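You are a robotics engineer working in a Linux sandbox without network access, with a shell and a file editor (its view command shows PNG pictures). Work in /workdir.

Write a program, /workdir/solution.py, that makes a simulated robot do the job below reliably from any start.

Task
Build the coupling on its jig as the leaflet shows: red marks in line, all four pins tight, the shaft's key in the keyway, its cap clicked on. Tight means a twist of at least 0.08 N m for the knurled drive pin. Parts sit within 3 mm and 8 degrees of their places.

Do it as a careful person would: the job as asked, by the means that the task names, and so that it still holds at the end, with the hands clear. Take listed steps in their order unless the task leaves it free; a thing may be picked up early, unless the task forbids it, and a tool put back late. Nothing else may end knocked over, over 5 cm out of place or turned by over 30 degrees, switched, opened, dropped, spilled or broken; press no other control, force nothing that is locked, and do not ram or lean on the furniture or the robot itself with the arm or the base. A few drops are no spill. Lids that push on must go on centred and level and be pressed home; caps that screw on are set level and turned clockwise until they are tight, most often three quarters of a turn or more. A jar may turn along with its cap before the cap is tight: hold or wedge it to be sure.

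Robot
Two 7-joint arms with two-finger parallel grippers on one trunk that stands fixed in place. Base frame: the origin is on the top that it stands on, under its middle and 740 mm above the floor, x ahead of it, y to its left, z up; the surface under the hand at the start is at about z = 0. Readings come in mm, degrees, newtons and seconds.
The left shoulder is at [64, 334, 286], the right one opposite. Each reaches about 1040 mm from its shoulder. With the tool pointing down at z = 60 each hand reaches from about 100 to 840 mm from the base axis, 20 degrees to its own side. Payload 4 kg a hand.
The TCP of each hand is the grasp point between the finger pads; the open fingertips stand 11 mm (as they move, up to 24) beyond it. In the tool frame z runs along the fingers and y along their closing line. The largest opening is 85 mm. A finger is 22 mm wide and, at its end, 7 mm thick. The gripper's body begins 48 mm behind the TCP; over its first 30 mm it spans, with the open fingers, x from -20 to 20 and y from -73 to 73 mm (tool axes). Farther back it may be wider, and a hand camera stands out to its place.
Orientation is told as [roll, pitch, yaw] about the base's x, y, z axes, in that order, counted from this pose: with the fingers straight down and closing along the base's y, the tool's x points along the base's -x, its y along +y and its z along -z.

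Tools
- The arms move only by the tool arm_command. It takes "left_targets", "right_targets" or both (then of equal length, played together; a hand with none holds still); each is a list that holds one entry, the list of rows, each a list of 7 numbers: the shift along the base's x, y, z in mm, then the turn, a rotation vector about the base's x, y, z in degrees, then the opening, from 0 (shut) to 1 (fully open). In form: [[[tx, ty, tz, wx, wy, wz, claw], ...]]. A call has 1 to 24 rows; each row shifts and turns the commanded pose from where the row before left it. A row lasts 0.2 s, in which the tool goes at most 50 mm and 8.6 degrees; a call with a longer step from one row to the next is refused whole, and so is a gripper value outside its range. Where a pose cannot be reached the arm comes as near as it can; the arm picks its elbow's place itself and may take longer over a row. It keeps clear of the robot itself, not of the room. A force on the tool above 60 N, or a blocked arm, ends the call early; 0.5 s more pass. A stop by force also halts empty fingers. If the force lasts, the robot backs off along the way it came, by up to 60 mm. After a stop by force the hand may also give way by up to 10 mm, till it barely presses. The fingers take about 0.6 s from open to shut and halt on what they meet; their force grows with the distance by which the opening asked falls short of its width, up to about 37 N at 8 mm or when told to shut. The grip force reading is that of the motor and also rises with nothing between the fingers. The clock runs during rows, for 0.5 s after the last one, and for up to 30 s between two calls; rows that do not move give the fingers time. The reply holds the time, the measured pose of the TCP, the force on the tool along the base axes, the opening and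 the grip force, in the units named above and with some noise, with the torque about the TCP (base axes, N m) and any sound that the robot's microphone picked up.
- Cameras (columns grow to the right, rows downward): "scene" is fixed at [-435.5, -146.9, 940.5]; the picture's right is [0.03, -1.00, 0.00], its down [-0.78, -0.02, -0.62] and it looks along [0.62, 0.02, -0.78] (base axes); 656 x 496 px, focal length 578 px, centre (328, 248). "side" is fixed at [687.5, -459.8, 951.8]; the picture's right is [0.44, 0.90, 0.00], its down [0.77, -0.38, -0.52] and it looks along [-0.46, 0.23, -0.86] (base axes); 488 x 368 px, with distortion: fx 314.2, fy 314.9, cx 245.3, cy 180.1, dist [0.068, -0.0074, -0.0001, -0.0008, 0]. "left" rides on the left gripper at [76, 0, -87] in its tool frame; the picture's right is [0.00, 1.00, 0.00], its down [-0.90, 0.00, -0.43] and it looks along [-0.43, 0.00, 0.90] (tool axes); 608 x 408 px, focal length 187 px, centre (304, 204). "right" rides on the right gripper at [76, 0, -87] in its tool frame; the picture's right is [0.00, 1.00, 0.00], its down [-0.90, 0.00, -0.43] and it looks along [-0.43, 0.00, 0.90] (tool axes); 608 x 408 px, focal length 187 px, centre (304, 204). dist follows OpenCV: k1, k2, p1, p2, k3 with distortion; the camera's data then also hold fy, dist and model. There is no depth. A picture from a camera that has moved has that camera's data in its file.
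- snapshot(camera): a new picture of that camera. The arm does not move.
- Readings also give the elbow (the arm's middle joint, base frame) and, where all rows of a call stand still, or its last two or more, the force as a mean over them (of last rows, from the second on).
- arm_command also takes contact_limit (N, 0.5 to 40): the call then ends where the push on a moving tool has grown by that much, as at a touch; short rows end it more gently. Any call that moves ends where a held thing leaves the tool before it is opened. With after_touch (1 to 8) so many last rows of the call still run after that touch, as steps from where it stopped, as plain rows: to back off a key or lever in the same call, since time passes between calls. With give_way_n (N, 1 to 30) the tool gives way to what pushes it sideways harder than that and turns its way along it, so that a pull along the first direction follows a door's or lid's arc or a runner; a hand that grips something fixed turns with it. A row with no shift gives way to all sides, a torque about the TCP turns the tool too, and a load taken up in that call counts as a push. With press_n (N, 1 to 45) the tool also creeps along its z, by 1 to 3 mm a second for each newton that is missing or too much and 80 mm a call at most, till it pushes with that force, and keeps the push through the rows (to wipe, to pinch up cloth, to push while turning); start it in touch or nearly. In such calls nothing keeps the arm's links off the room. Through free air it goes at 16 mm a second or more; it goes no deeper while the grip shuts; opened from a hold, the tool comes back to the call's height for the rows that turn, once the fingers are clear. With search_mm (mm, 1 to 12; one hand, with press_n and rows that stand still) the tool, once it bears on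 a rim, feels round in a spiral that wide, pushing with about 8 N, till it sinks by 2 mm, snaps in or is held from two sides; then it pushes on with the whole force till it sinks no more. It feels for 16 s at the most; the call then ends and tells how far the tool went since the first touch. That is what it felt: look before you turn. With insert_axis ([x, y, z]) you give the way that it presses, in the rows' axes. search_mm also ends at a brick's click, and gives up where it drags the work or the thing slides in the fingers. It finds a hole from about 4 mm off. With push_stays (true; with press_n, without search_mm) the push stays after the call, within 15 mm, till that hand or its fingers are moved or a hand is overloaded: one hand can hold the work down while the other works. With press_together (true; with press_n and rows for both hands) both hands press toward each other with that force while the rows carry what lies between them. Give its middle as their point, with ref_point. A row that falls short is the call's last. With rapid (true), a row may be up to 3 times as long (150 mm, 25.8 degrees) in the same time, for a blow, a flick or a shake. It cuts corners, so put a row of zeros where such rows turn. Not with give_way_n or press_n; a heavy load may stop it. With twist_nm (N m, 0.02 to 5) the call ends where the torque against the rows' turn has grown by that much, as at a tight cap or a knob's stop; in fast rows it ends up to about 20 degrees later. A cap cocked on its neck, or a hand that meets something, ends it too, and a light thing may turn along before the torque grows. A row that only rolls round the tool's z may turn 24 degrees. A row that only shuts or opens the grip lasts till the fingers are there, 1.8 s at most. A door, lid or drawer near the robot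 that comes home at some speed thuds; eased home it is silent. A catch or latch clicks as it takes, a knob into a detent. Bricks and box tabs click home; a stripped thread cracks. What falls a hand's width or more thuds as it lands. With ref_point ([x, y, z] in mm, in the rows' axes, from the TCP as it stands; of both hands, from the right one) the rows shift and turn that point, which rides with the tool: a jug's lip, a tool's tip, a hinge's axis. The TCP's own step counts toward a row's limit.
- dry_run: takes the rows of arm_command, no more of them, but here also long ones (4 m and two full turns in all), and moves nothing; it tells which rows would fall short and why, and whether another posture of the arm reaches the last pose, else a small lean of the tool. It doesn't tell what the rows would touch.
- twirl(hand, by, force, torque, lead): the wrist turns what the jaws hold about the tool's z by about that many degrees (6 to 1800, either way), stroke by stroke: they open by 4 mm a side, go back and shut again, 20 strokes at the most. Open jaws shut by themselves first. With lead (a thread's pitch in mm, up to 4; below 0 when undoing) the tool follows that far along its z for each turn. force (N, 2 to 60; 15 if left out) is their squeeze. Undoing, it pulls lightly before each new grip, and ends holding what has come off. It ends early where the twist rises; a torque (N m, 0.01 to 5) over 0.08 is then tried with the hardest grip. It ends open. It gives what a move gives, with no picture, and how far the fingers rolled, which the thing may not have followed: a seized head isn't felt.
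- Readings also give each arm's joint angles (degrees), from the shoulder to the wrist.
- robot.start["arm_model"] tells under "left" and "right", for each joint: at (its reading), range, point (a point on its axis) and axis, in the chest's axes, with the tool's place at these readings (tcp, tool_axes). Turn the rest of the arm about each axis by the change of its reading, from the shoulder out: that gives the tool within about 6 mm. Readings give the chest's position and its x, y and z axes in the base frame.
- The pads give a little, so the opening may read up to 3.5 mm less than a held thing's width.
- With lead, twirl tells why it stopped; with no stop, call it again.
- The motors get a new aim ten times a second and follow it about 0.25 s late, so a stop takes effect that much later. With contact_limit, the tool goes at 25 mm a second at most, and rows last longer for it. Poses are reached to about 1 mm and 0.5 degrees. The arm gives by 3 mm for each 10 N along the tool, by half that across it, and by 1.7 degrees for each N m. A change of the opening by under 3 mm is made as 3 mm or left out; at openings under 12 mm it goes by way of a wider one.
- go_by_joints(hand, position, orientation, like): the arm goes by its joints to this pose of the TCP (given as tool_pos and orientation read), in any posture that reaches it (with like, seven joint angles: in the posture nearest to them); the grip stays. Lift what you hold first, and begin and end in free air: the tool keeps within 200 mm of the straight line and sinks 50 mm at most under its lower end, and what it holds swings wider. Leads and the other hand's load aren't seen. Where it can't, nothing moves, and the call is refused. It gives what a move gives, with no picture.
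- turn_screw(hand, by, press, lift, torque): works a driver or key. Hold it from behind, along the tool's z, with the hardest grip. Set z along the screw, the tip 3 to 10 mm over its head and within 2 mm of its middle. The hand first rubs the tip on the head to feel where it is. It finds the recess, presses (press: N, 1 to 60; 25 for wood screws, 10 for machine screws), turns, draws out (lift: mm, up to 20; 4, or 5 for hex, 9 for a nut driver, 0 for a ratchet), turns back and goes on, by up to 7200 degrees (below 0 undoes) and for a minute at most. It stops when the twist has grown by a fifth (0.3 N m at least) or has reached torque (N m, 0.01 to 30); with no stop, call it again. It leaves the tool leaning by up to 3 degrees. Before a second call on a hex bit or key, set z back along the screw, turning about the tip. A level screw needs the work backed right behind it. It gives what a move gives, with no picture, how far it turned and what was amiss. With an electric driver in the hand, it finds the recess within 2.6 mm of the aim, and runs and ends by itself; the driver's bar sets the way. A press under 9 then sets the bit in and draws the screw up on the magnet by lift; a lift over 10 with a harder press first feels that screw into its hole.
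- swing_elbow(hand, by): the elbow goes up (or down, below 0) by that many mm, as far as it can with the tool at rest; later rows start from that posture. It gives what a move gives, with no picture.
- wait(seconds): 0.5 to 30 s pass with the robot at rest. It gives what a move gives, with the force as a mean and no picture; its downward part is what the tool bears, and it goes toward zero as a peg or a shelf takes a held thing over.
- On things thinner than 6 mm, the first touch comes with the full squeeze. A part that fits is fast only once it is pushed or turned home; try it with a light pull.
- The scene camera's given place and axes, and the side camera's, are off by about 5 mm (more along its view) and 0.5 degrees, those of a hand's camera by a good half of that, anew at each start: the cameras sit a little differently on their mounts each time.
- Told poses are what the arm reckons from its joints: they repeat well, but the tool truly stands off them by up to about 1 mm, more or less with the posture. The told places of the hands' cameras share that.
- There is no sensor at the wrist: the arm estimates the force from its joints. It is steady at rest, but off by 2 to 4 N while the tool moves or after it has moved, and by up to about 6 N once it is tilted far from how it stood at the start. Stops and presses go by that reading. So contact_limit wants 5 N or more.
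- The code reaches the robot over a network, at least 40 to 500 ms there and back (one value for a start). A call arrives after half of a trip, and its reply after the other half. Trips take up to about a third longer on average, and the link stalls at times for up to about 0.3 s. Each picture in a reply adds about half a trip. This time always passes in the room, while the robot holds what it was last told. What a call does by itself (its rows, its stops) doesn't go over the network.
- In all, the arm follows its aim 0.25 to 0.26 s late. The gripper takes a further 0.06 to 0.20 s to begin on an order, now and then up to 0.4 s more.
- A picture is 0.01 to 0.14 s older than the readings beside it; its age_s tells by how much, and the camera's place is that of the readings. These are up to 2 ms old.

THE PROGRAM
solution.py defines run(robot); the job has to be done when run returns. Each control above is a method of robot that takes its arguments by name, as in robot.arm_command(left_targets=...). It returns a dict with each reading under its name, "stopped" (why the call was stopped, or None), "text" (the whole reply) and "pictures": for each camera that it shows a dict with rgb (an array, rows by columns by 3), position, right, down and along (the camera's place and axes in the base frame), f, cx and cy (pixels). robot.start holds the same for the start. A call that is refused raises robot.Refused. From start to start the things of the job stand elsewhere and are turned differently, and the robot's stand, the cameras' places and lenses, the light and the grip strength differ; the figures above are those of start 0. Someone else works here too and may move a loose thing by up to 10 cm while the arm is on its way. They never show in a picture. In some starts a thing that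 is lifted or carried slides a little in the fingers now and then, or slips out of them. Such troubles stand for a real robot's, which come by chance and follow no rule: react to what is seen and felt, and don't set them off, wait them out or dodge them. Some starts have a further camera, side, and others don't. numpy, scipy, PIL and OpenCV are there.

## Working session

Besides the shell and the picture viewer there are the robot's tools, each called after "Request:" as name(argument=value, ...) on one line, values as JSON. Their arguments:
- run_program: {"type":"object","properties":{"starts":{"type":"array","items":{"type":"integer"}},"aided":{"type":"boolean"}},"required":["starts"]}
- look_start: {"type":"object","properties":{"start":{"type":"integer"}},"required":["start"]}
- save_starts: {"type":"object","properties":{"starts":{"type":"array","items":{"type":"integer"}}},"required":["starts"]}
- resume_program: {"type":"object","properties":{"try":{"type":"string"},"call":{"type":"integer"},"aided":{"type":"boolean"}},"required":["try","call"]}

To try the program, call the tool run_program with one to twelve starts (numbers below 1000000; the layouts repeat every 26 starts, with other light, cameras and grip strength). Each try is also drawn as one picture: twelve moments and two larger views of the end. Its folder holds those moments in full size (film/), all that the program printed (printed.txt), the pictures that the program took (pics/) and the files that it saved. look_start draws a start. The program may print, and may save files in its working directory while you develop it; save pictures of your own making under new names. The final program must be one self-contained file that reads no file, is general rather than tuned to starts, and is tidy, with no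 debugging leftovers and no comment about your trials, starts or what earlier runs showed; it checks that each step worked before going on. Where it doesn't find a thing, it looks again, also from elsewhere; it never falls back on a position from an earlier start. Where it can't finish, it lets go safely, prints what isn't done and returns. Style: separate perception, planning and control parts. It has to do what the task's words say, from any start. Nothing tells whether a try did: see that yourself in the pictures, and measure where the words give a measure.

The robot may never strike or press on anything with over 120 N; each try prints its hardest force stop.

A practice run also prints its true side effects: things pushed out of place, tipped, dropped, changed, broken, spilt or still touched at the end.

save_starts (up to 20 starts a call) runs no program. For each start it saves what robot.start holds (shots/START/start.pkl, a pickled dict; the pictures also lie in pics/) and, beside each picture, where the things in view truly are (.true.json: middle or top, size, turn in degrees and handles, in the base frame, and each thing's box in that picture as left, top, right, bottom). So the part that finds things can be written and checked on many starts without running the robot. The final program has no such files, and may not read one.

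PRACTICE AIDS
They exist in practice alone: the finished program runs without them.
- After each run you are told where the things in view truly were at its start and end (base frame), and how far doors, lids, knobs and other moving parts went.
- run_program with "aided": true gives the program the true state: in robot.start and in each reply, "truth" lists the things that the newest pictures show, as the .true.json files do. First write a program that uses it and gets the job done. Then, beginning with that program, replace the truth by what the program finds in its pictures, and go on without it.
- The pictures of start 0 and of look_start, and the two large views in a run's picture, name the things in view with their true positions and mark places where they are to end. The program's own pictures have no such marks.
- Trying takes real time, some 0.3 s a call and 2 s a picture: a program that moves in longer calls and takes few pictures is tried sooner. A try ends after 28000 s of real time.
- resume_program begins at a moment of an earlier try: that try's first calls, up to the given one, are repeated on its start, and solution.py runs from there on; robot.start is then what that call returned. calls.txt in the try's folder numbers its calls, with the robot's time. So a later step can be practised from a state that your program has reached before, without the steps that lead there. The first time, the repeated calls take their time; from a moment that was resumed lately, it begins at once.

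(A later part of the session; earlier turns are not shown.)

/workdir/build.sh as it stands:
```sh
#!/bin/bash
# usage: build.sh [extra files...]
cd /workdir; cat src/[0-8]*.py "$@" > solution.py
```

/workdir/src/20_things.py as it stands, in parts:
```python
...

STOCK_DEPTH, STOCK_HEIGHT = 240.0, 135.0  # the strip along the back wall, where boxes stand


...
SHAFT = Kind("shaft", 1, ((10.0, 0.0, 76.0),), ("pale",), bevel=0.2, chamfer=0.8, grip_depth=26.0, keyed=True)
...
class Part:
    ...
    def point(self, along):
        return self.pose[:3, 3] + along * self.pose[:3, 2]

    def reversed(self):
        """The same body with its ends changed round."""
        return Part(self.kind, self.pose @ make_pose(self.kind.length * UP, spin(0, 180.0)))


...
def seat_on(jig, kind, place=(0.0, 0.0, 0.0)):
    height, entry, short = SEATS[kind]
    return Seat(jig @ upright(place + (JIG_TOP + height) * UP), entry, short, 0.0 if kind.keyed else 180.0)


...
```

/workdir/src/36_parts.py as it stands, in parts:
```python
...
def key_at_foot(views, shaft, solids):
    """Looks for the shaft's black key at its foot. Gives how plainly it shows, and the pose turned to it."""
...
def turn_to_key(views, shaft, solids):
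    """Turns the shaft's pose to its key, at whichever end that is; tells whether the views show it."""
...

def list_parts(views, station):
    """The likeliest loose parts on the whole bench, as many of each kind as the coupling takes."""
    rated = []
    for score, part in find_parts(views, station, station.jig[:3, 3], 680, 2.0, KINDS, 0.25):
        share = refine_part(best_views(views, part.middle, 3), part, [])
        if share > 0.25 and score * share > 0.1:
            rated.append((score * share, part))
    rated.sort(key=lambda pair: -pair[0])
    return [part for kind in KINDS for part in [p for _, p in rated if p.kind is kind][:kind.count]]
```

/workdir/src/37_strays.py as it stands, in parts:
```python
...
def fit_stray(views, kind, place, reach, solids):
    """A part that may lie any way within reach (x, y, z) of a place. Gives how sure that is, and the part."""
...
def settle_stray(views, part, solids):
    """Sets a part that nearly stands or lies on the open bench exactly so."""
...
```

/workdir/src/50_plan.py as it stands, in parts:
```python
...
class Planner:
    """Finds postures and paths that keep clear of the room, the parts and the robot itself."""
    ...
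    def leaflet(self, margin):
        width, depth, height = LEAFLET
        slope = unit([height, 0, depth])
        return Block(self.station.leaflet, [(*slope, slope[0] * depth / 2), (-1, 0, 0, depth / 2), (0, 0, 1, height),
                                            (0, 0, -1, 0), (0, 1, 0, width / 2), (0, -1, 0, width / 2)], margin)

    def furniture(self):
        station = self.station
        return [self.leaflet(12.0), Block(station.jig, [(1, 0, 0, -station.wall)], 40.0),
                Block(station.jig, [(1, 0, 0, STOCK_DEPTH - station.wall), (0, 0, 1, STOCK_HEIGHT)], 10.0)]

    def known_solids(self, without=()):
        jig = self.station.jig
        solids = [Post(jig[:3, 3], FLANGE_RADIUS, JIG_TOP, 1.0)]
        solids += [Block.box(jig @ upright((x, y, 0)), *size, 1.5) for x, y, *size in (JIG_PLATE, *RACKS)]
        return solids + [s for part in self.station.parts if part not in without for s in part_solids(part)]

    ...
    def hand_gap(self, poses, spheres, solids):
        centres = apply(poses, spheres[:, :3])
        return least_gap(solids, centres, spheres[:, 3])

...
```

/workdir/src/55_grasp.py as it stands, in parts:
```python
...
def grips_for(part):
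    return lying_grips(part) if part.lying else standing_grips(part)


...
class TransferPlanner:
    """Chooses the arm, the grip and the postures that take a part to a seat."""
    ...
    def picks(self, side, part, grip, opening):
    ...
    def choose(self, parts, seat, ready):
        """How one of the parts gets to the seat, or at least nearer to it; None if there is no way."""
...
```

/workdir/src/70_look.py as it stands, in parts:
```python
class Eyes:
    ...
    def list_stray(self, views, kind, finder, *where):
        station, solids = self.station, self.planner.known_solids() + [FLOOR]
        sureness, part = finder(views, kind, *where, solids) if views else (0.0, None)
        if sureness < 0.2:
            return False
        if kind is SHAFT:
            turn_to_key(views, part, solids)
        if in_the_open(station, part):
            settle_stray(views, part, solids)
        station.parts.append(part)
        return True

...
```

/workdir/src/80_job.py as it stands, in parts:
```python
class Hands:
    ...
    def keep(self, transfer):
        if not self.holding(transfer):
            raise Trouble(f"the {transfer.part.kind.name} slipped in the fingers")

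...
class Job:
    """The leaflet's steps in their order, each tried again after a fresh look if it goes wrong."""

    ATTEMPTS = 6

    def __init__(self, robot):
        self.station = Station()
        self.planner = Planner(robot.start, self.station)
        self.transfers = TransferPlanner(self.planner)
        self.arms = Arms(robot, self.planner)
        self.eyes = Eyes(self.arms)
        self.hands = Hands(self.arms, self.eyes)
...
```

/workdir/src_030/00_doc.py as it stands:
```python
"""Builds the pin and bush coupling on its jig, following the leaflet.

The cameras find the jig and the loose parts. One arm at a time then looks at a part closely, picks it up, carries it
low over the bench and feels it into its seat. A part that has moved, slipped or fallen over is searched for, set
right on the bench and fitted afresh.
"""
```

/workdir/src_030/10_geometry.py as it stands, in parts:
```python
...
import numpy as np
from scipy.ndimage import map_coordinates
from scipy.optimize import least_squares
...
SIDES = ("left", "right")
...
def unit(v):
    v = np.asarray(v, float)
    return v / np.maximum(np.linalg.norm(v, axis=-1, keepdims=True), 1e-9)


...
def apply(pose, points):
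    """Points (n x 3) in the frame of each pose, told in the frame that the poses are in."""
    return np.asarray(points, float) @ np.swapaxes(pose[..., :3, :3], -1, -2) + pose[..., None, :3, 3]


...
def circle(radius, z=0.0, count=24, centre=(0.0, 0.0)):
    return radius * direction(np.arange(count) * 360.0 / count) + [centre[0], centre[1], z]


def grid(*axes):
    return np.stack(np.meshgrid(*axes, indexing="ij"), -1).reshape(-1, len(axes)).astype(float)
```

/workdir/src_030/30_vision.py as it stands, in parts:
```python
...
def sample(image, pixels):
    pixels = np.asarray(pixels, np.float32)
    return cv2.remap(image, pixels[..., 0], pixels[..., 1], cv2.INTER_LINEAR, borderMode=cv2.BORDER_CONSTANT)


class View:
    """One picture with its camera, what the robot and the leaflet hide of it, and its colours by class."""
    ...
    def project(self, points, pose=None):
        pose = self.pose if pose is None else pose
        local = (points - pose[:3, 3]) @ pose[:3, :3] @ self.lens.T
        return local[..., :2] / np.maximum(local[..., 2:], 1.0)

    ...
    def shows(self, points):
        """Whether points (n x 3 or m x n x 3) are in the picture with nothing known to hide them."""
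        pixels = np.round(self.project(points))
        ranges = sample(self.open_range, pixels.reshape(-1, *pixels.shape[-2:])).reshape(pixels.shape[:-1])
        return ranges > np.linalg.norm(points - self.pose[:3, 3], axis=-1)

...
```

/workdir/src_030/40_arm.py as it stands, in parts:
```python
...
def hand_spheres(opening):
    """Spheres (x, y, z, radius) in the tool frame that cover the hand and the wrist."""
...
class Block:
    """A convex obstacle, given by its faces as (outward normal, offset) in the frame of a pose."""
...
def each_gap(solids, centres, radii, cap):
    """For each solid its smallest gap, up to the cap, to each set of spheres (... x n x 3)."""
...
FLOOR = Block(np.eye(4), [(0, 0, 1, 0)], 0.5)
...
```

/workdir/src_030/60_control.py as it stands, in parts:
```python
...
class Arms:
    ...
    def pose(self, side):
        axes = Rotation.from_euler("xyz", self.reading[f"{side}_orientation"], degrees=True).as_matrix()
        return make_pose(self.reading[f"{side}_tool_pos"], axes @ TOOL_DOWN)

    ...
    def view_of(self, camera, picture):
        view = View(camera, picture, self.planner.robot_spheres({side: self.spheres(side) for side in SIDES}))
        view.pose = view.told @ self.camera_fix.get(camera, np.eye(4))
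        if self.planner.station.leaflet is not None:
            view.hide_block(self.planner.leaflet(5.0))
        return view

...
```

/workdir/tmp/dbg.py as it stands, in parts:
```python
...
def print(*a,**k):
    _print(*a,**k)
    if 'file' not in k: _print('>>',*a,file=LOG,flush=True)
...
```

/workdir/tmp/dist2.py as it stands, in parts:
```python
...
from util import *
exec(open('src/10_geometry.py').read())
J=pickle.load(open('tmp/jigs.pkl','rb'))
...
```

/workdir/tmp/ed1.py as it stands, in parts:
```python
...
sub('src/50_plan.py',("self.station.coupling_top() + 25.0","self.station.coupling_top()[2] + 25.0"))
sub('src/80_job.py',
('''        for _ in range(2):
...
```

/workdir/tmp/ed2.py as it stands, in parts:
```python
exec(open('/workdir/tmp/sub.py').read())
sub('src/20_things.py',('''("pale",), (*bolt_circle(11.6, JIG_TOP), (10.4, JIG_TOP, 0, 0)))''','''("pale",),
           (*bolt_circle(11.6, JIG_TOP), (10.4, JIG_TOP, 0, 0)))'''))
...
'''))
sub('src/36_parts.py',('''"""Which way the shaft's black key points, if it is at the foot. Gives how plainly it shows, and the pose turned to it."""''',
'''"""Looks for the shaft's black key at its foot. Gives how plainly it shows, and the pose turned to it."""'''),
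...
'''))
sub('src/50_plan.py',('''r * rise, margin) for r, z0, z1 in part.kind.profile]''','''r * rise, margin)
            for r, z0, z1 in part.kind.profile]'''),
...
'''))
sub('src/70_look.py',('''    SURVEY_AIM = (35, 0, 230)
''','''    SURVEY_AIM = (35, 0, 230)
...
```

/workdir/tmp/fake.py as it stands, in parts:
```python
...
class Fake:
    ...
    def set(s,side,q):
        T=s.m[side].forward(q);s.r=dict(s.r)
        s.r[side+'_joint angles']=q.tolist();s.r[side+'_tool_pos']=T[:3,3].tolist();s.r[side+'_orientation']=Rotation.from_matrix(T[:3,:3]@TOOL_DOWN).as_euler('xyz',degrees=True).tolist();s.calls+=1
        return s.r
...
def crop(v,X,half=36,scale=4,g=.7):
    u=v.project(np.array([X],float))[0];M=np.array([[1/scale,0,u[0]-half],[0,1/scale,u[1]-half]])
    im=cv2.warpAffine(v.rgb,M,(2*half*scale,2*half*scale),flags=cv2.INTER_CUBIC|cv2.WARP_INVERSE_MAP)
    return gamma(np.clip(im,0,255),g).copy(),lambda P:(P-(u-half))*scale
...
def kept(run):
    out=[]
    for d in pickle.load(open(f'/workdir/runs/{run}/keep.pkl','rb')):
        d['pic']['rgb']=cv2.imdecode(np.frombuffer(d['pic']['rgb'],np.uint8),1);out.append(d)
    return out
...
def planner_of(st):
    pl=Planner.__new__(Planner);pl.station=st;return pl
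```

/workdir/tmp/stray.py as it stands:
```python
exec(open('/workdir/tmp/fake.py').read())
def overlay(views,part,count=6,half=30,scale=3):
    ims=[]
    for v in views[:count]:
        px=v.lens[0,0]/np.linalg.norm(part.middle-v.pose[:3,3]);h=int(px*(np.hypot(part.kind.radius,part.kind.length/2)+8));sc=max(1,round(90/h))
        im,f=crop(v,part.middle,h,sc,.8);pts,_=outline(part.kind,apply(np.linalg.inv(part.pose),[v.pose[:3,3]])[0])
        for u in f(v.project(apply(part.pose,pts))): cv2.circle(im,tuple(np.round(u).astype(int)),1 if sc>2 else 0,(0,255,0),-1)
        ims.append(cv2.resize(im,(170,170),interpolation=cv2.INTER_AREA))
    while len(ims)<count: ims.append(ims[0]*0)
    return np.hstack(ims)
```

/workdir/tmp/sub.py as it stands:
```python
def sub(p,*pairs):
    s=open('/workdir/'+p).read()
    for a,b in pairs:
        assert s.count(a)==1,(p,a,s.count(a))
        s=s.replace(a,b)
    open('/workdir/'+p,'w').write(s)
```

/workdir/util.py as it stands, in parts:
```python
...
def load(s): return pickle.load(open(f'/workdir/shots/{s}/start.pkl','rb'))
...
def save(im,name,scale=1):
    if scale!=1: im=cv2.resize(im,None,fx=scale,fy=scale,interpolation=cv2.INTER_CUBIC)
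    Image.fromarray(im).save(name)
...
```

View /workdir/tmp/o.png

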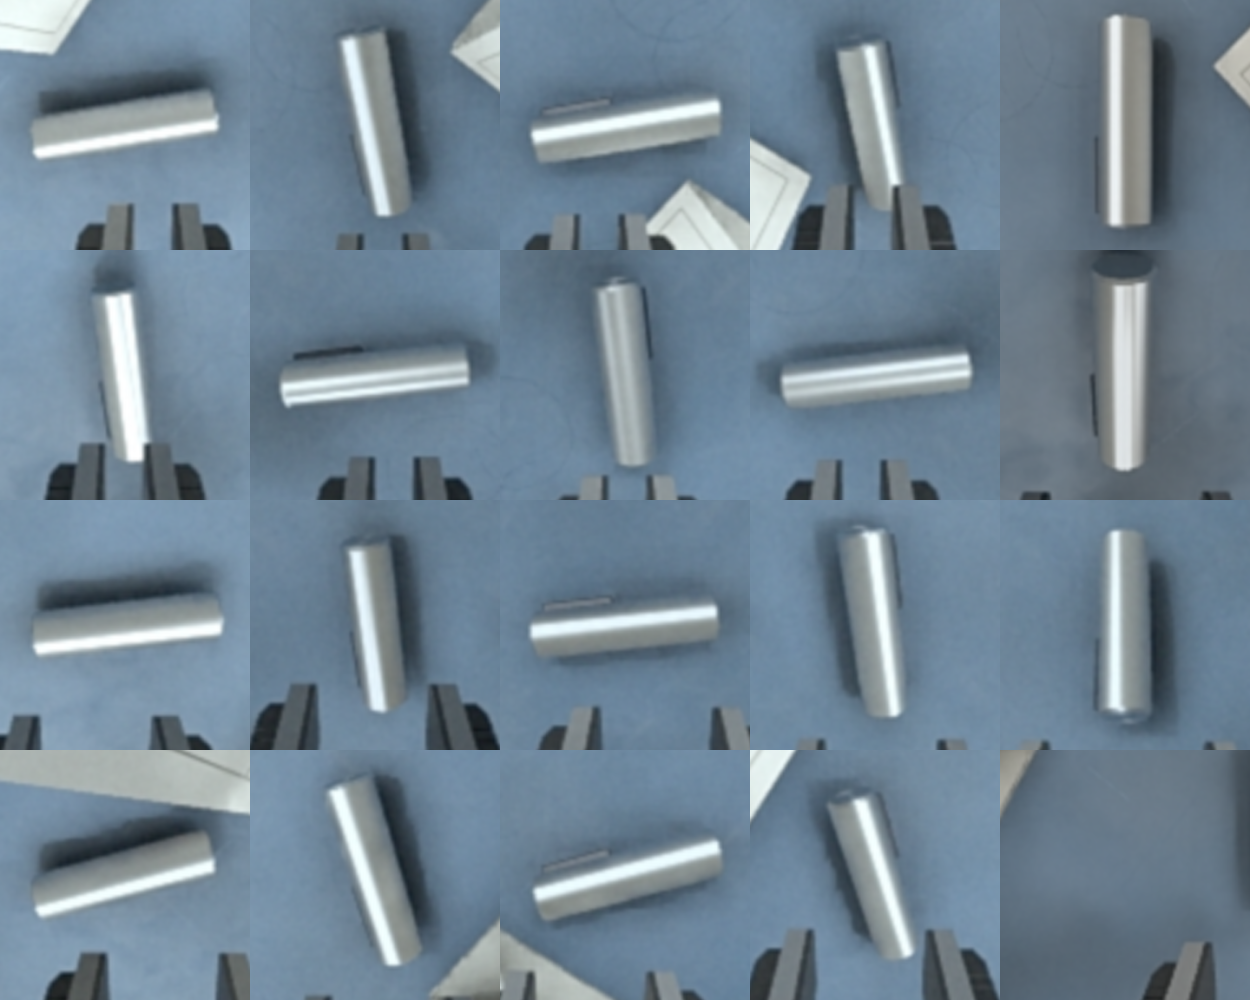

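```bash
cd /workdir && cat > tmp/t49.py <<'EOF'
exec(open('/workdir/tmp/stray.py').read())
import re
def key_step(views, shaft):
    total = 0.0;out=[]
    for view in views:
        across = unit(np.cross(shaft.pose[:3, 2], view.pose[:3, 3] - shaft.middle))
        points = np.array([shaft.point(z) for z in np.arange(12.0, 40.1, 2.0)])[:, None] + np.arange(-16.0, 16.1, 0.5)[:, None] * across
        strip = sample(view.rgb, view.project(points))
        strip -= cv2.GaussianBlur(strip, (0, 1), 3.0)
        step = np.linalg.norm(strip[:7].mean(0) - strip[8:].mean(0), axis=-1)
        out.append(np.sort(step*view.shows(points).all(0))[-4:].mean())
    return np.array(out)
for run in sorted(glob.glob('runs/0[23]*')):
    try: L=open(run+'/log.txt').read()
    except: continue
    M=[m for m in re.finditer(r'stray shaft at \[(.*?)\] \[(.*?)\] sure ([\d.]+) \[(.*?)\](.*)',L) if float(m.group(3))>.25]
    if not M or not glob.glob(run+'/keep.pkl'): continue
    K={d['n']:d for d in kept(run[5:])}
    for m in M:
        ns=eval('['+m.group(2)+']');V=[view_of(K[n])[0] for n in ns];st=view_of(K[ns[0]])[1];S=planner_of(st).known_solids()+[FLOOR]
        p=np.array(m.group(4).split(),float)
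        s,part=fit_stray(V,SHAFT,p,(6.,6.,6.),S)
        a,b=key_step(V,part),key_step(V,part.reversed())
        print(run,ns[0],p,round(part.tilt),'old',[round(key_at_foot(V,e.pose,S)[0],2) for e in (part,part.reversed())],a.round(0),b.round(0))
        if a.sum()<b.sum(): part=part.reversed()
        ims=[]
        for v in V[:4]:
            im,f=crop(v,part.middle,48,3,.75);cv2.circle(im,tuple(np.int32(f(v.project(part.point(-6.)[None]))[0])),5,(255,0,0),-1);ims.append(cv2.resize(im,(150,150),interpolation=cv2.INTER_AREA))
        globals().setdefault('R',[]).append(np.hstack(ims+[ims[0]*0]*(4-len(ims))))
if len(R)%2:R.append(R[0]*0)
Image.fromarray(np.vstack([np.hstack(R[i:i+2]) for i in range(0,len(R),2)]).astype(np.uint8)).save('tmp/o.png')
EOF
time python3 tmp/t49.py
```

```text
runs/024_start3 554 [ 386.2 -117.9   10.8] 91 old [np.float64(0.28), np.float64(0.34)] [3. 5. 7. 5.] [9. 8. 5. 4.]
runs/026_start31 533 [ 457.1 -322.3   11.1] 91 old [np.float64(0.23), np.float64(0.29)] [8. 7. 6. 0.] [11.  8.  6. 14.]
runs/026_start31 576 [ 438.3 -283.5   10.6] 91 old [np.float64(0.41), np.float64(0.27)] [14. 19. 18. 13.] [11. 11.  7.  7.]
runs/030_start29 624 [ 366.  -142.    10.4] 91 old [np.float64(0.29), np.float64(0.28)] [ 6.  6. 12.  8.] [6. 7. 5. 7.]
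runs/031_start73 681 [276.3 -68.   10.7] 90 old [np.float64(0.31), np.float64(0.28)] [ 4.  6. 12. 11.] [4. 3. 5. 0.]
runs/031_start73 720 [180.4   4.4  10.3] 90 old [np.float64(0.16), np.float64(0.27)] [6. 6. 4. 7.] [ 3.  6. 13.  7.]
runs/031_start73 845 [211.5  62.   10.2] 89 old [np.float64(0.26), np.float64(0.29)] [ 7.  7. 11.  9.] [4. 7. 4. 5.]
runs/031_start73 921 [282.1  26.3  10.3] 90 old [np.float64(0.26), np.float64(0.31)] [5. 4. 5. 5.] [2. 5. 9. 6.]
runs/031_start73 940 [282.   26.5  10.1] 89 old [np.float64(0.31), np.float64(0.27)] [11.  2.  8.  7.] [6. 7. 7. 5.]
real	0m34.286s
user	0m33.932s
sys	0m0.441s
```

View /workdir/tmp/o.png

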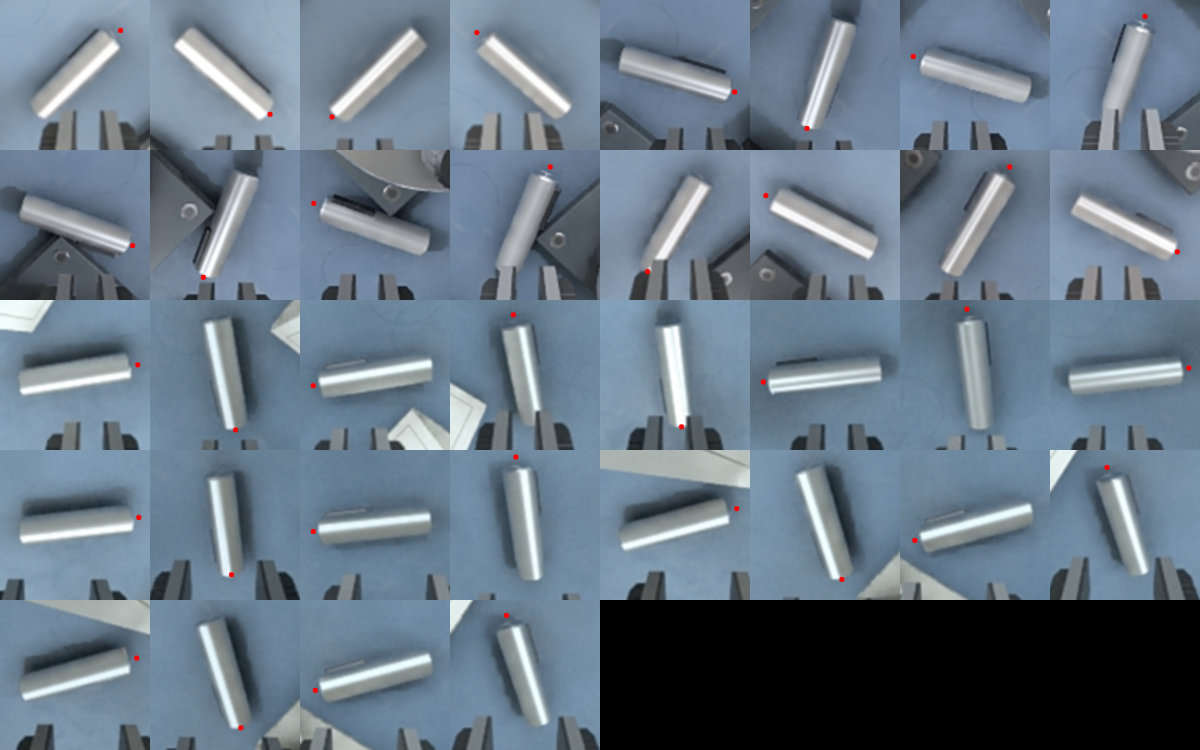

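```bash
cd /workdir && python3 - <<'EOF'
s=open('tmp/t49.py').read()
s=s.replace("        ims=[]\n","        globals().setdefault('C',[]).append((V,part));ims=[]\n")
s+='''
def step(views, shaft, za, zm, blur, top):
    out=[]
    for view in views:
        across = unit(np.cross(shaft.pose[:3, 2], view.pose[:3, 3] - shaft.middle))
        P=[np.array([shaft.point(z) for z in np.linspace(*r,8)])[:, None] + np.arange(-16.0, 16.1, 0.5)[:, None] * across for r in (za,zm)]
        pr=[sample(np.log(view.rgb+6), view.project(p)).mean(0) for p in P]
        d=np.float32(pr[0]-pr[1]);d=d-cv2.GaussianBlur(d,(1,0),1,sigmaY=blur) if blur else d
        e=np.linalg.norm(d,axis=-1)*view.shows(np.vstack(P)).all(0)
        out.append(np.sort(e)[-top:].mean())
    return np.linalg.norm(out)
for za,zm in (((12,24),(28,40)),((20,30),(34,42)),((14,29),(34,42)),((22,29),(33,40)),((18,28),(33,43))):
  for blur in (0,3,6):
    print(za,zm,blur,np.round([step(V,p,za,zm,blur,4)/step(V,p.reversed(),za,zm,blur,4) for V,p in C],1))
'''
open('tmp/t50.py','w').write(s)
EOF
python3 tmp/t50.py | tail -15
```

```text
(12, 24) (28, 40) 0 [1.1 1.8 0.9 2.4 2.7 1.8 1.8 1.3 1.1]
(12, 24) (28, 40) 3 [2.2 2.7 1.4 2.1 4.  3.  2.2 1.6 1.2]
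(12, 24) (28, 40) 6 [1.7 2.2 1.1 2.1 4.1 2.6 2.  1.5 1.3]
(20, 30) (34, 42) 0 [2.1 1.4 0.6 3.5 3.3 2.7 2.7 1.8 1.9]
(20, 30) (34, 42) 3 [3.5 1.8 2.7 4.1 3.2 3.  3.  2.1 1.7]
(20, 30) (34, 42) 6 [3.  1.5 1.7 4.1 3.3 2.9 3.1 2.  1.8]
(14, 29) (34, 42) 0 [1.8 1.4 0.6 3.2 3.3 2.4 2.5 1.8 1.6]
(14, 29) (34, 42) 3 [3.5 1.9 2.7 3.6 3.6 3.  2.6 2.2 1.7]
(14, 29) (34, 42) 6 [2.9 1.6 1.6 3.5 3.6 2.8 2.6 2.1 1.7]
(22, 29) (33, 40) 0 [2.  1.6 0.5 2.9 3.1 3.1 2.8 1.7 1.8]
(22, 29) (33, 40) 3 [3.2 2.1 2.  3.1 3.4 4.3 3.4 2.  1.5]
(22, 29) (33, 40) 6 [2.8 1.8 1.5 3.3 3.3 4.  3.4 1.9 1.6]
(18, 28) (33, 43) 0 [1.8 1.4 0.5 3.  3.2 2.1 2.4 1.7 1.6]
(18, 28) (33, 43) 3 [2.8 1.9 2.2 3.3 3.2 2.6 2.6 2.1 1.6]
(18, 28) (33, 43) 6 [2.5 1.6 1.4 3.3 3.1 2.4 2.6 1.9 1.7]
```

```bash
cd /workdir && cat > tmp/t51.py <<'EOF'
exec(open('/workdir/tmp/stray.py').read())
import time
def job_at(run,n,state):
    S=pickle.load(open(f'runs/{run}/state_{state}.pkl','rb'));d={d['n']:d for d in kept(run)}[n];v,st=view_of(d);st.surveyed=True
    pl=Planner(S['start'],st);pl.rest=S['rest'];pl.joints=dict(S['rest']);return st,pl,TransferPlanner(pl)
if __name__=='__main__':
    K={d['n']:d for d in kept('031_start73')};V=[view_of(K[n])[0] for n in (921,924,927,929)]
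    st,pl,tp=job_at('031_start73',929,642);S=pl.known_solids()+[FLOOR]
    s,part=fit_stray(V,SHAFT,np.array([282,26,10.]),(6.,6.,6.),S);settle_stray(V,part,S);st.parts.append(part)
    print({k:m.base for k,m in pl.models.items()})
    for p in (part,part.reversed()):
        print('foot,top in leaflet',apply(np.linalg.inv(st.leaflet),[p.point(0),p.point(76)]).round())
        for g in grips_for(p):
            h=[round(float(pl.hand_gap(g.poses,hand_spheres(min(85,g.width+7)),[pl.leaflet(0.)])[0]))]
            r=[len(tp.picks(side,part,g,min(85,g.width+7))) for side in SIDES]
            if h[0]>0 or any(r): print(g.width,round(g.cost,1),h,r,end='; ')
        print()
EOF
python3 tmp/t51.py
```

```text
{'left': array([ 60.1, 330. ,   0. ]), 'right': array([  60.1, -330. ,    0. ])}
foot,top in leaflet [[  39. -293.   10.]
 [  85. -232.   10.]]
20.0 2.0 [7] [0, 0]; 20.0 2.0 [2] [0, 0]; 20.0 2.5 [7] [0, 0]; 20.0 3.0 [7] [0, 0]; 20.0 3.0 [1] [0, 0]; 20.0 3.5 [3] [0, 0]; 20.0 4.0 [4] [0, 0]; 20.0 3.5 [16] [0, 0]; 20.0 4.1 [16] [0, 0]; 20.0 4.5 [37] [0, 0]; 20.0 4.5 [36] [0, 0]; 20.0 5.0 [40] [0, 0]; 20.0 5.5 [40] [0, 0]; 20.0 3.8 [5] [0, 0]; 20.0 4.0 [24] [0, 0]; 20.0 4.6 [24] [0, 0]; 20.0 5.0 [37] [0, 0]; 20.0 5.0 [40] [0, 0]; 20.0 5.5 [40] [0, 0]; 20.0 6.0 [40] [0, 0]; 20.0 4.1 [6] [0, 0]; 20.0 4.3 [11] [0, 0]; 20.0 4.5 [30] [0, 0]; 20.0 5.1 [28] [0, 0]; 20.0 5.5 [40] [0, 0]; 20.0 5.5 [40] [0, 0]; 20.0 6.0 [40] [0, 0]; 20.0 6.5 [40] [0, 0]; 76.0 2.0 [5] [0, 0]; 76.0 2.8 [6] [0, 0]; 76.0 3.5 [6] [0, 0]; 76.0 4.2 [6] [0, 0]; 76.0 2.8 [8] [0, 0]; 76.0 3.6 [9] [0, 0]; 76.0 4.3 [8] [0, 0]; 76.0 5.0 [9] [0, 0]; 76.0 2.8 [3] [0, 0]; 76.0 3.6 [4] [0, 0]; 76.0 4.3 [3] [0, 0]; 76.0 5.0 [4] [0, 0]; 76.0 3.4 [10] [0, 0]; 76.0 3.4 [1] [0, 0]; 
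foot,top in leaflet [[  85. -232.   10.]
 [  39. -293.   10.]]
20.0 0.0 [40] [0, 0]; 20.0 0.2 [40] [0, 0]; 20.0 0.5 [40] [0, 0]; 20.0 0.6 [39] [0, 0]; 20.0 0.8 [40] [0, 0]; 20.0 1.0 [22] [0, 0]; 20.0 1.6 [22] [0, 0]; 20.0 1.0 [40] [0, 0]; 20.0 1.2 [40] [0, 0]; 20.0 1.5 [40] [0, 0]; 20.0 1.6 [40] [0, 0]; 20.0 1.8 [40] [0, 0]; 20.0 2.0 [26] [0, 0]; 20.0 2.6 [26] [0, 0]; 20.0 3.0 [3] [0, 0]; 20.0 2.0 [40] [0, 0]; 20.0 2.2 [40] [0, 0]; 20.0 2.5 [40] [0, 0]; 20.0 2.6 [39] [0, 0]; 20.0 2.8 [40] [0, 0]; 20.0 3.0 [27] [0, 0]; 20.0 3.6 [30] [0, 0]; 20.0 4.0 [4] [0, 0]; 20.0 4.0 [8] [0, 0]; 20.0 2.5 [13] [0, 0]; 20.0 2.7 [12] [0, 0]; 20.0 3.0 [14] [0, 0]; 20.0 3.1 [8] [0, 0]; 20.0 3.3 [4] [0, 0]; 20.0 3.0 [5] [0, 0]; 20.0 3.2 [4] [0, 0]; 20.0 3.5 [6] [0, 0]; 76.0 2.0 [5] [0, 0]; 76.0 2.8 [6] [0, 0]; 76.0 3.5 [6] [0, 0]; 76.0 4.2 [6] [0, 0]; 76.0 2.8 [3] [0, 0]; 76.0 3.6 [4] [0, 0]; 76.0 4.3 [3] [0, 0]; 76.0 5.0 [4] [0, 0]; 76.0 2.8 [8] [0, 0]; 76.0 3.6 [9] [0, 0]; 76.0 4.3 [8] [0, 0]; 76.0 5.0 [9] [0, 0]; 76.0 3.4 [1] [0, 0]; 76.0 3.4 [10] [0, 0]; 
```

```bash
cd /workdir && cat > tmp/t52.py <<'EOF'
__name__='x';exec(open('/workdir/tmp/t51.py').read())
K={d['n']:d for d in kept('031_start73')};V=[view_of(K[n])[0] for n in (921,924,927,929)]
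st,pl,tp=job_at('031_start73',929,642);S=pl.known_solids()+[FLOOR]
s,part=fit_stray(V,SHAFT,np.array([282,26,10.]),(6.,6.,6.),S);settle_stray(V,part,S);st.parts.append(part)
print(st.wall,apply(np.linalg.inv(st.jig),[part.middle]))
for p in (part,part.reversed()):
  for g in grips_for(p)[:11]:
    print(g.cost,each_gap(pl.furniture()+[FLOOR],apply(g.poses,hand_spheres(27.)[:,:3]),hand_spheres(27.)[:,3],99).ravel().round())
import re
for f in sorted(glob.glob('runs/03*/state_1[0-9][0-9].pkl')):
    S=pickle.load(open(f,'rb'));print(f[5:16],S['station'][2],end='; ')
EOF
python3 tmp/t52.py
```

```text
540.0 [[-218.61 -188.66   10.  ]]
0.0 [-19.  99.  48.   2.]
0.2 [-19.  99.  42.   2.]
0.5 [-20.  99.  52.   2.]
0.6 [-20.  99.  34.   2.]
0.8 [-21.  99.  31.   2.]
1.0 [-24.  99.  17.   2.]
1.6 [-24.  99.   7.   2.]
2.0 [-5. 99.  0.  2.]
2.0 [-10.  99. -17.   2.]
2.5 [ -5.  99. -23.   2.]
3.0 [ -5.  99. -45.   2.]
0.0 [ 38.  99. -39.   2.]
0.2 [ 37.  99. -33.   2.]
0.5 [ 38.  99. -50.   2.]
0.6 [ 27.  99. -26.   2.]
0.8 [ 33.  99. -23.   2.]
1.0 [10. 99. -9.  2.]
1.6 [10. 99. -9.  2.]
2.0 [-18.  99.   8.   2.]
2.0 [-14.  99.   5.   2.]
2.5 [-30.  99.  21.   2.]
3.0 [-34.  99.  28.   2.]
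030_start29 528.0; 030_start29 528.0; 030_start29 528.0; 030_start29 528.0; 030_start33 528.0; 030_start33 528.0; 030_start33 528.0; 030_start33 528.0; 030_start39 528.0; 030_start39 528.0; 030_start39 528.0; 030_start39 528.0; 030_start39 528.0; 030_start43 528.0; 030_start43 528.0; 030_start43 528.0; 030_start43 528.0; 030_start46 528.0; 030_start46 528.0; 030_start46 528.0; 030_start48 528.0; 030_start48 528.0; 030_start48 528.0; 030_start48 528.0; 031_start52 528.0; 031_start52 528.0; 031_start52 528.0; 031_start54 516.0; 031_start54 516.0; 031_start58 528.0; 031_start58 528.0; 031_start58 528.0; 031_start58 528.0; 031_start63 540.0; 031_start63 540.0; 031_start63 540.0; 031_start63 540.0; 031_start66 528.0; 031_start66 528.0; 031_start66 528.0; 031_start73 540.0; 031_start73 540.0; 031_start73 540.0; 031_start73 540.0; 
```

```bash
cd /workdir && cat > tmp/ed3.py <<'EOF'
exec(open('/workdir/tmp/sub.py').read())
sub('src/36_parts.py',('''def list_parts(views, station):
''','''def key_step(views, shaft):
    """How much a lying shaft's looks change where its key would end; a key on the bench shows only as a thin strip."""
    steps = []
    for view in views:
        across = unit(np.cross(shaft.pose[:3, 2], view.pose[:3, 3] - shaft.middle))
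        along = np.array([shaft.point(z) for z in (*np.linspace(20.0, 30.0, 8), *np.linspace(34.0, 42.0, 8))])
        strip = along[:, None] + np.arange(-16.0, 16.1, 0.5)[:, None] * across
        keyed, plain = sample(np.log(view.rgb + 6.0), view.project(strip)).reshape(2, 8, -1, 3).mean(1)
        change = keyed - plain - gaussian_filter1d(keyed - plain, 3.0, axis=0)
        steps.append(np.sort(np.linalg.norm(change, axis=-1) * view.shows(strip).all(0))[-4:].mean())
    return np.linalg.norm(steps)


def list_parts(views, station):
'''))
sub('src/00_doc.py',('from scipy.ndimage import map_coordinates','from scipy.ndimage import gaussian_filter1d, map_coordinates')) if 'ndimage' in open('src/00_doc.py').read() else sub('src/10_geometry.py',('from scipy.ndimage import map_coordinates','from scipy.ndimage import gaussian_filter1d, map_coordinates'))
sub('src/70_look.py',('''        if kind is SHAFT:
            turn_to_key(views, part, solids)
''','''        if kind is SHAFT and part.lying:
            part = max(part, part.reversed(), key=lambda end: key_step(views, end))
        elif kind is SHAFT:
            turn_to_key(views, part, solids)
'''))
sub('src/80_job.py',("ATTEMPTS = 6","ATTEMPTS = 10"))
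EOF
python3 tmp/ed3.py; ./build.sh; python3 tmp/names.py; python3 - <<'EOF'
s=open('/workdir/tmp/t49.py').read()
a=s.index('def key_step');b=s.index('for run in')
s=s[:a]+s[b:]
s=s.replace("a.round(0),b.round(0)","round(a,3),round(b,3)")
exec(s)
EOF
```

```text
undefined {}
unused []
long []
runs/024_start3 554 [ 386.2 -117.9   10.8] 91 old [np.float64(0.28), np.float64(0.34)] 0.084 0.291
runs/026_start31 533 [ 457.1 -322.3   11.1] 91 old [np.float64(0.23), np.float64(0.29)] 0.292 0.529
runs/026_start31 576 [ 438.3 -283.5   10.6] 91 old [np.float64(0.41), np.float64(0.27)] 0.81 0.307
runs/030_start29 624 [ 366.  -142.    10.4] 91 old [np.float64(0.29), np.float64(0.28)] 0.386 0.095
runs/031_start73 681 [276.3 -68.   10.7] 90 old [np.float64(0.31), np.float64(0.28)] 0.272 0.081
runs/031_start73 720 [180.4   4.4  10.3] 90 old [np.float64(0.16), np.float64(0.27)] 0.124 0.377
runs/031_start73 845 [211.5  62.   10.2] 89 old [np.float64(0.26), np.float64(0.29)] 0.306 0.101
runs/031_start73 921 [282.1  26.3  10.3] 90 old [np.float64(0.26), np.float64(0.31)] 0.122 0.268
runs/031_start73 940 [282.   26.5  10.1] 89 old [np.float64(0.31), np.float64(0.27)] 0.243 0.135
```

View /workdir/start0/pics/000_scene.png

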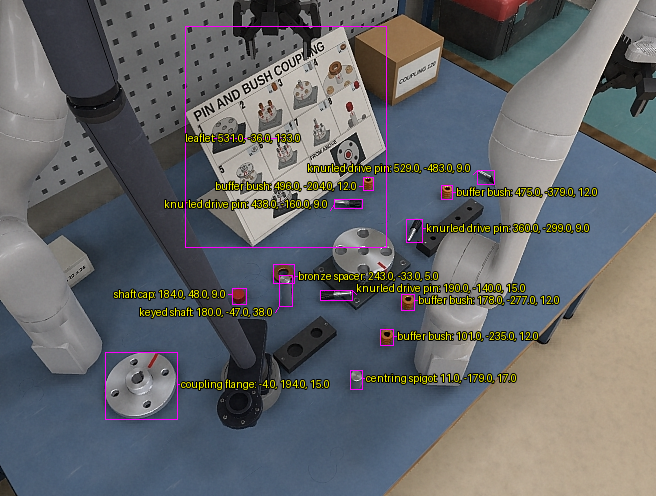

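```bash
cd /workdir && cat > tmp/t53.py <<'EOF'
exec(open('/workdir/tmp/stray.py').read())
out=[]
for run in ('031_start52','031_start54','031_start63','031_start73'):
    K=kept(run);V=[];st=view_of(K[-1])[1]
    for d in K[:30]:
        if d['by']=='look_from' and d['tool'][2,3]>180:
            v=View(d['cam'],d['pic'],d['sph'].astype(float));v.pose=v.told@K[-1]['fix'] if d['cam']==K[-1]['cam'] else v.told;V.append(v)
    P=apply(st.jig,grid(np.arange(-600,-100,2.5),np.arange(-750,750,2.5),[0])).reshape(200,600,3)
    tot=0;w=1e-9
    for v in V:
        d=v.pose[:3,3]-P;ww=v.shows(P)*(d[...,2]/np.linalg.norm(d,axis=-1))**12;tot=tot+ww[...,None]*sample(v.rgb,v.project(P));w=w+ww
    im=np.uint8(np.clip(tot/w[...,None],0,255)).copy()
    for y in range(-700,701,100): cv2.line(im,(int((y+750)/2.5),0),(int((y+750)/2.5),200),(255,255,0) if y else (255,0,0),1)
    for x in range(-500,-100,100): cv2.line(im,(0,int((x+600)/2.5)),(600,int((x+600)/2.5)),(255,255,0),1)
    out.append(im);print(apply(np.linalg.inv(st.jig),[st.leaflet[:3,3]]).round())
Image.fromarray(np.vstack([np.hstack(out[:2]),np.hstack(out[2:])])).save('tmp/o.png')
EOF
python3 tmp/t53.py; python3 - <<'EOF'
import json,glob,pickle,numpy as np
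J=pickle.load(open('/workdir/tmp/jigs.pkl','rb'))
seen=set()
for n in J:
    for f in glob.glob(f'/workdir/shots/{n}/pics/*.true.json'):
        T=json.load(open(f));T=T if isinstance(T,list) else T.get('things',[])
        for t in T:
            if ('box' in t['name'] or 'carton' in t['name']) and (n,t['name']) not in seen:
                seen.add((n,t['name']));c=np.array([*t.get('centre',t.get('middle')),1.]);print(n,t['name'],(np.linalg.inv(J[n][0])@c)[:3].round(),t.get('size'),end=' | ')
EOF
```

```text
[[-300.   80.    0.]]
[[-289.  108.    0.]]
[[-290.   48.    0.]]
[[-318.   62.    0.]]
1 buffer box [-400. -460.   26.] [120.0, 80.0, 52.0] | 2 buffer box [-400. -460.   26.] [120.0, 80.0, 52.0] | 4 coupling carton [-390.  520.   65.] [170.0, 150.0, 130.0] | 4 buffer box [-400. -460.   26.] [120.0, 80.0, 52.0] | 11 buffer box [-400. -460.   26.] [120.0, 80.0, 52.0] | 14 buffer box [-400. -460.   26.] [120.0, 80.0, 52.0] | 15 coupling carton [-390.  520.   65.] [170.0, 150.0, 130.0] | 17 coupling carton [-390.  520.   65.] [170.0, 150.0, 130.0] | 20 coupling carton [-390.  520.   65.] [170.0, 150.0, 130.0] | 22 buffer box [-400. -460.   26.] [120.0, 80.0, 52.0] | 24 buffer box [-400. -460.   26.] [120.0, 80.0, 52.0] | 
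```

View /workdir/tmp/o.png

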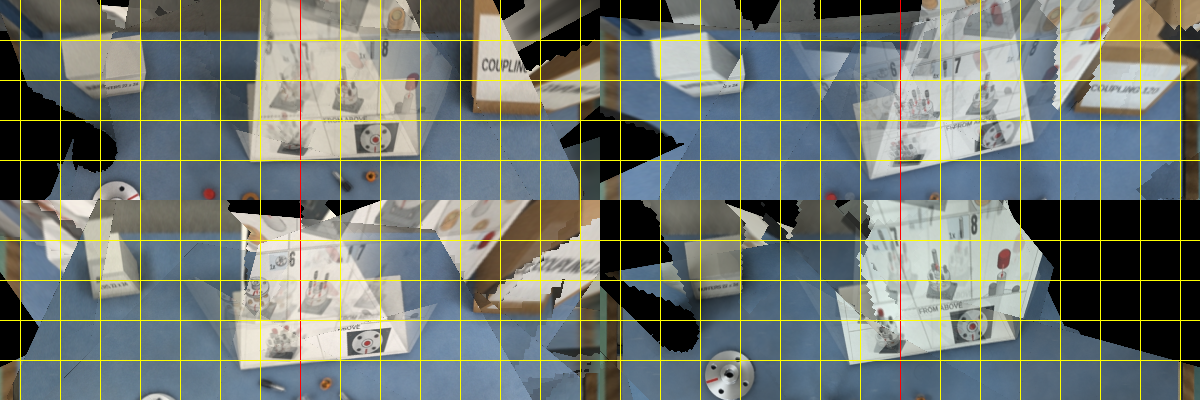

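```bash
cd /workdir && cat > tmp/ed4.py <<'EOF'
exec(open('/workdir/tmp/sub.py').read())
sub('src/20_things.py',('''STOCK_DEPTH, STOCK_HEIGHT = 240.0, 135.0  # the strip along the back wall, where boxes stand
''','''# Room is left for boxes along the back wall, from so far to each side of the jig.
STOCK_ASIDE, STOCK_DEPTH, STOCK_HEIGHT = 370.0, 240.0, 135.0
'''))
sub('src/50_plan.py',('''        return [self.leaflet(12.0), Block(station.jig, [(1, 0, 0, -station.wall)], 40.0),
                Block(station.jig, [(1, 0, 0, STOCK_DEPTH - station.wall), (0, 0, 1, STOCK_HEIGHT)], 10.0)]
''','''        stock = [(1, 0, 0, STOCK_DEPTH - station.wall), (0, 0, 1, STOCK_HEIGHT)]
        return [self.leaflet(12.0), Block(station.jig, [(1, 0, 0, -station.wall)], 40.0),
                *(Block(station.jig, [*stock, (0, sign, 0, -STOCK_ASIDE)], 10.0) for sign in (-1, 1))]
'''))
EOF
python3 tmp/ed4.py; ./build.sh; cat > tmp/t54.py <<'EOF'
__name__='x';exec(open('/workdir/tmp/t51.py').read())
K={d['n']:d for d in kept('031_start73')};V=[view_of(K[n])[0] for n in (921,924,927,929)]
st,pl,tp=job_at('031_start73',929,642);S=pl.known_solids()+[FLOOR]
s,part=fit_stray(V,SHAFT,np.array([282,26,10.]),(6.,6.,6.),S);settle_stray(V,part,S)
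part=max(part,part.reversed(),key=lambda e:key_step(V,e));st.parts.append(part)
for p in (part.pose,part.reversed().pose):
    part.pose=p;t0=time.time();t=tp.choose([part],seat_on(st.jig,SHAFT),lambda p:False)
    print(t and (t.side,t.cost,t.width,Part(SHAFT,t.end).middle,Part(SHAFT,t.end).tilt),time.time()-t0)
EOF
python3 tmp/t54.py; cat tmp/t37.py
```

```text
('right', np.float64(4.854948489167145), 20.0, array([232.59,  20.99,  38.  ]), np.float64(0.0)) 3.0321054458618164
('left', np.float64(5.42727898932196), 20.0, array([232.59,  20.99,  10.  ]), np.float64(90.0)) 3.9437458515167236
__name__='x';exec(open('/workdir/tmp/t33.py').read())
st,pl,tp,d=setup('024_start3',3,591);keep=[p for p in st.parts if p.fitted]
rng=np.random.default_rng(1)
for kind in (CAP,BUSH,SPIGOT,SHAFT,PIN):
  for mode in ('lying','lying','inverted'):
    if mode=='inverted' and kind.reversible: continue
    st.parts=[p for p in keep if kind in (SHAFT,CAP) or p.kind is BUSH and kind is not BUSH or kind is PIN and p.kind is not PIN]
    c=apply(st.jig,[(rng.uniform(100,180),rng.uniform(-100,100),0)])[0]
    p=Part(kind,lying_pose(kind,c+kind.radius*UP,rng.uniform(0,360))) if mode=='lying' else Part(kind,upright(c)).reversed()
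    st.parts.append(p);seat=seat_on(st.jig,kind,HOLES[0] if kind.count>1 else np.zeros(3));out=[]
    for _ in range(4):
        t=time.time();x=tp.choose([p],seat,lambda p:p.at_rest)
        if not x: out.append(None);break
        out.append((round(float(x.cost),1),x.side[0],round(Part(kind,x.end).tilt),round(time.time()-t)));p.pose=x.end
        if not x.seat.on_bench: break
    print(kind.name,mode,c.round(),out,flush=True)
```

```bash
cd /workdir && ./build.sh tmp/dbg.py
```

```text
(no output)
```

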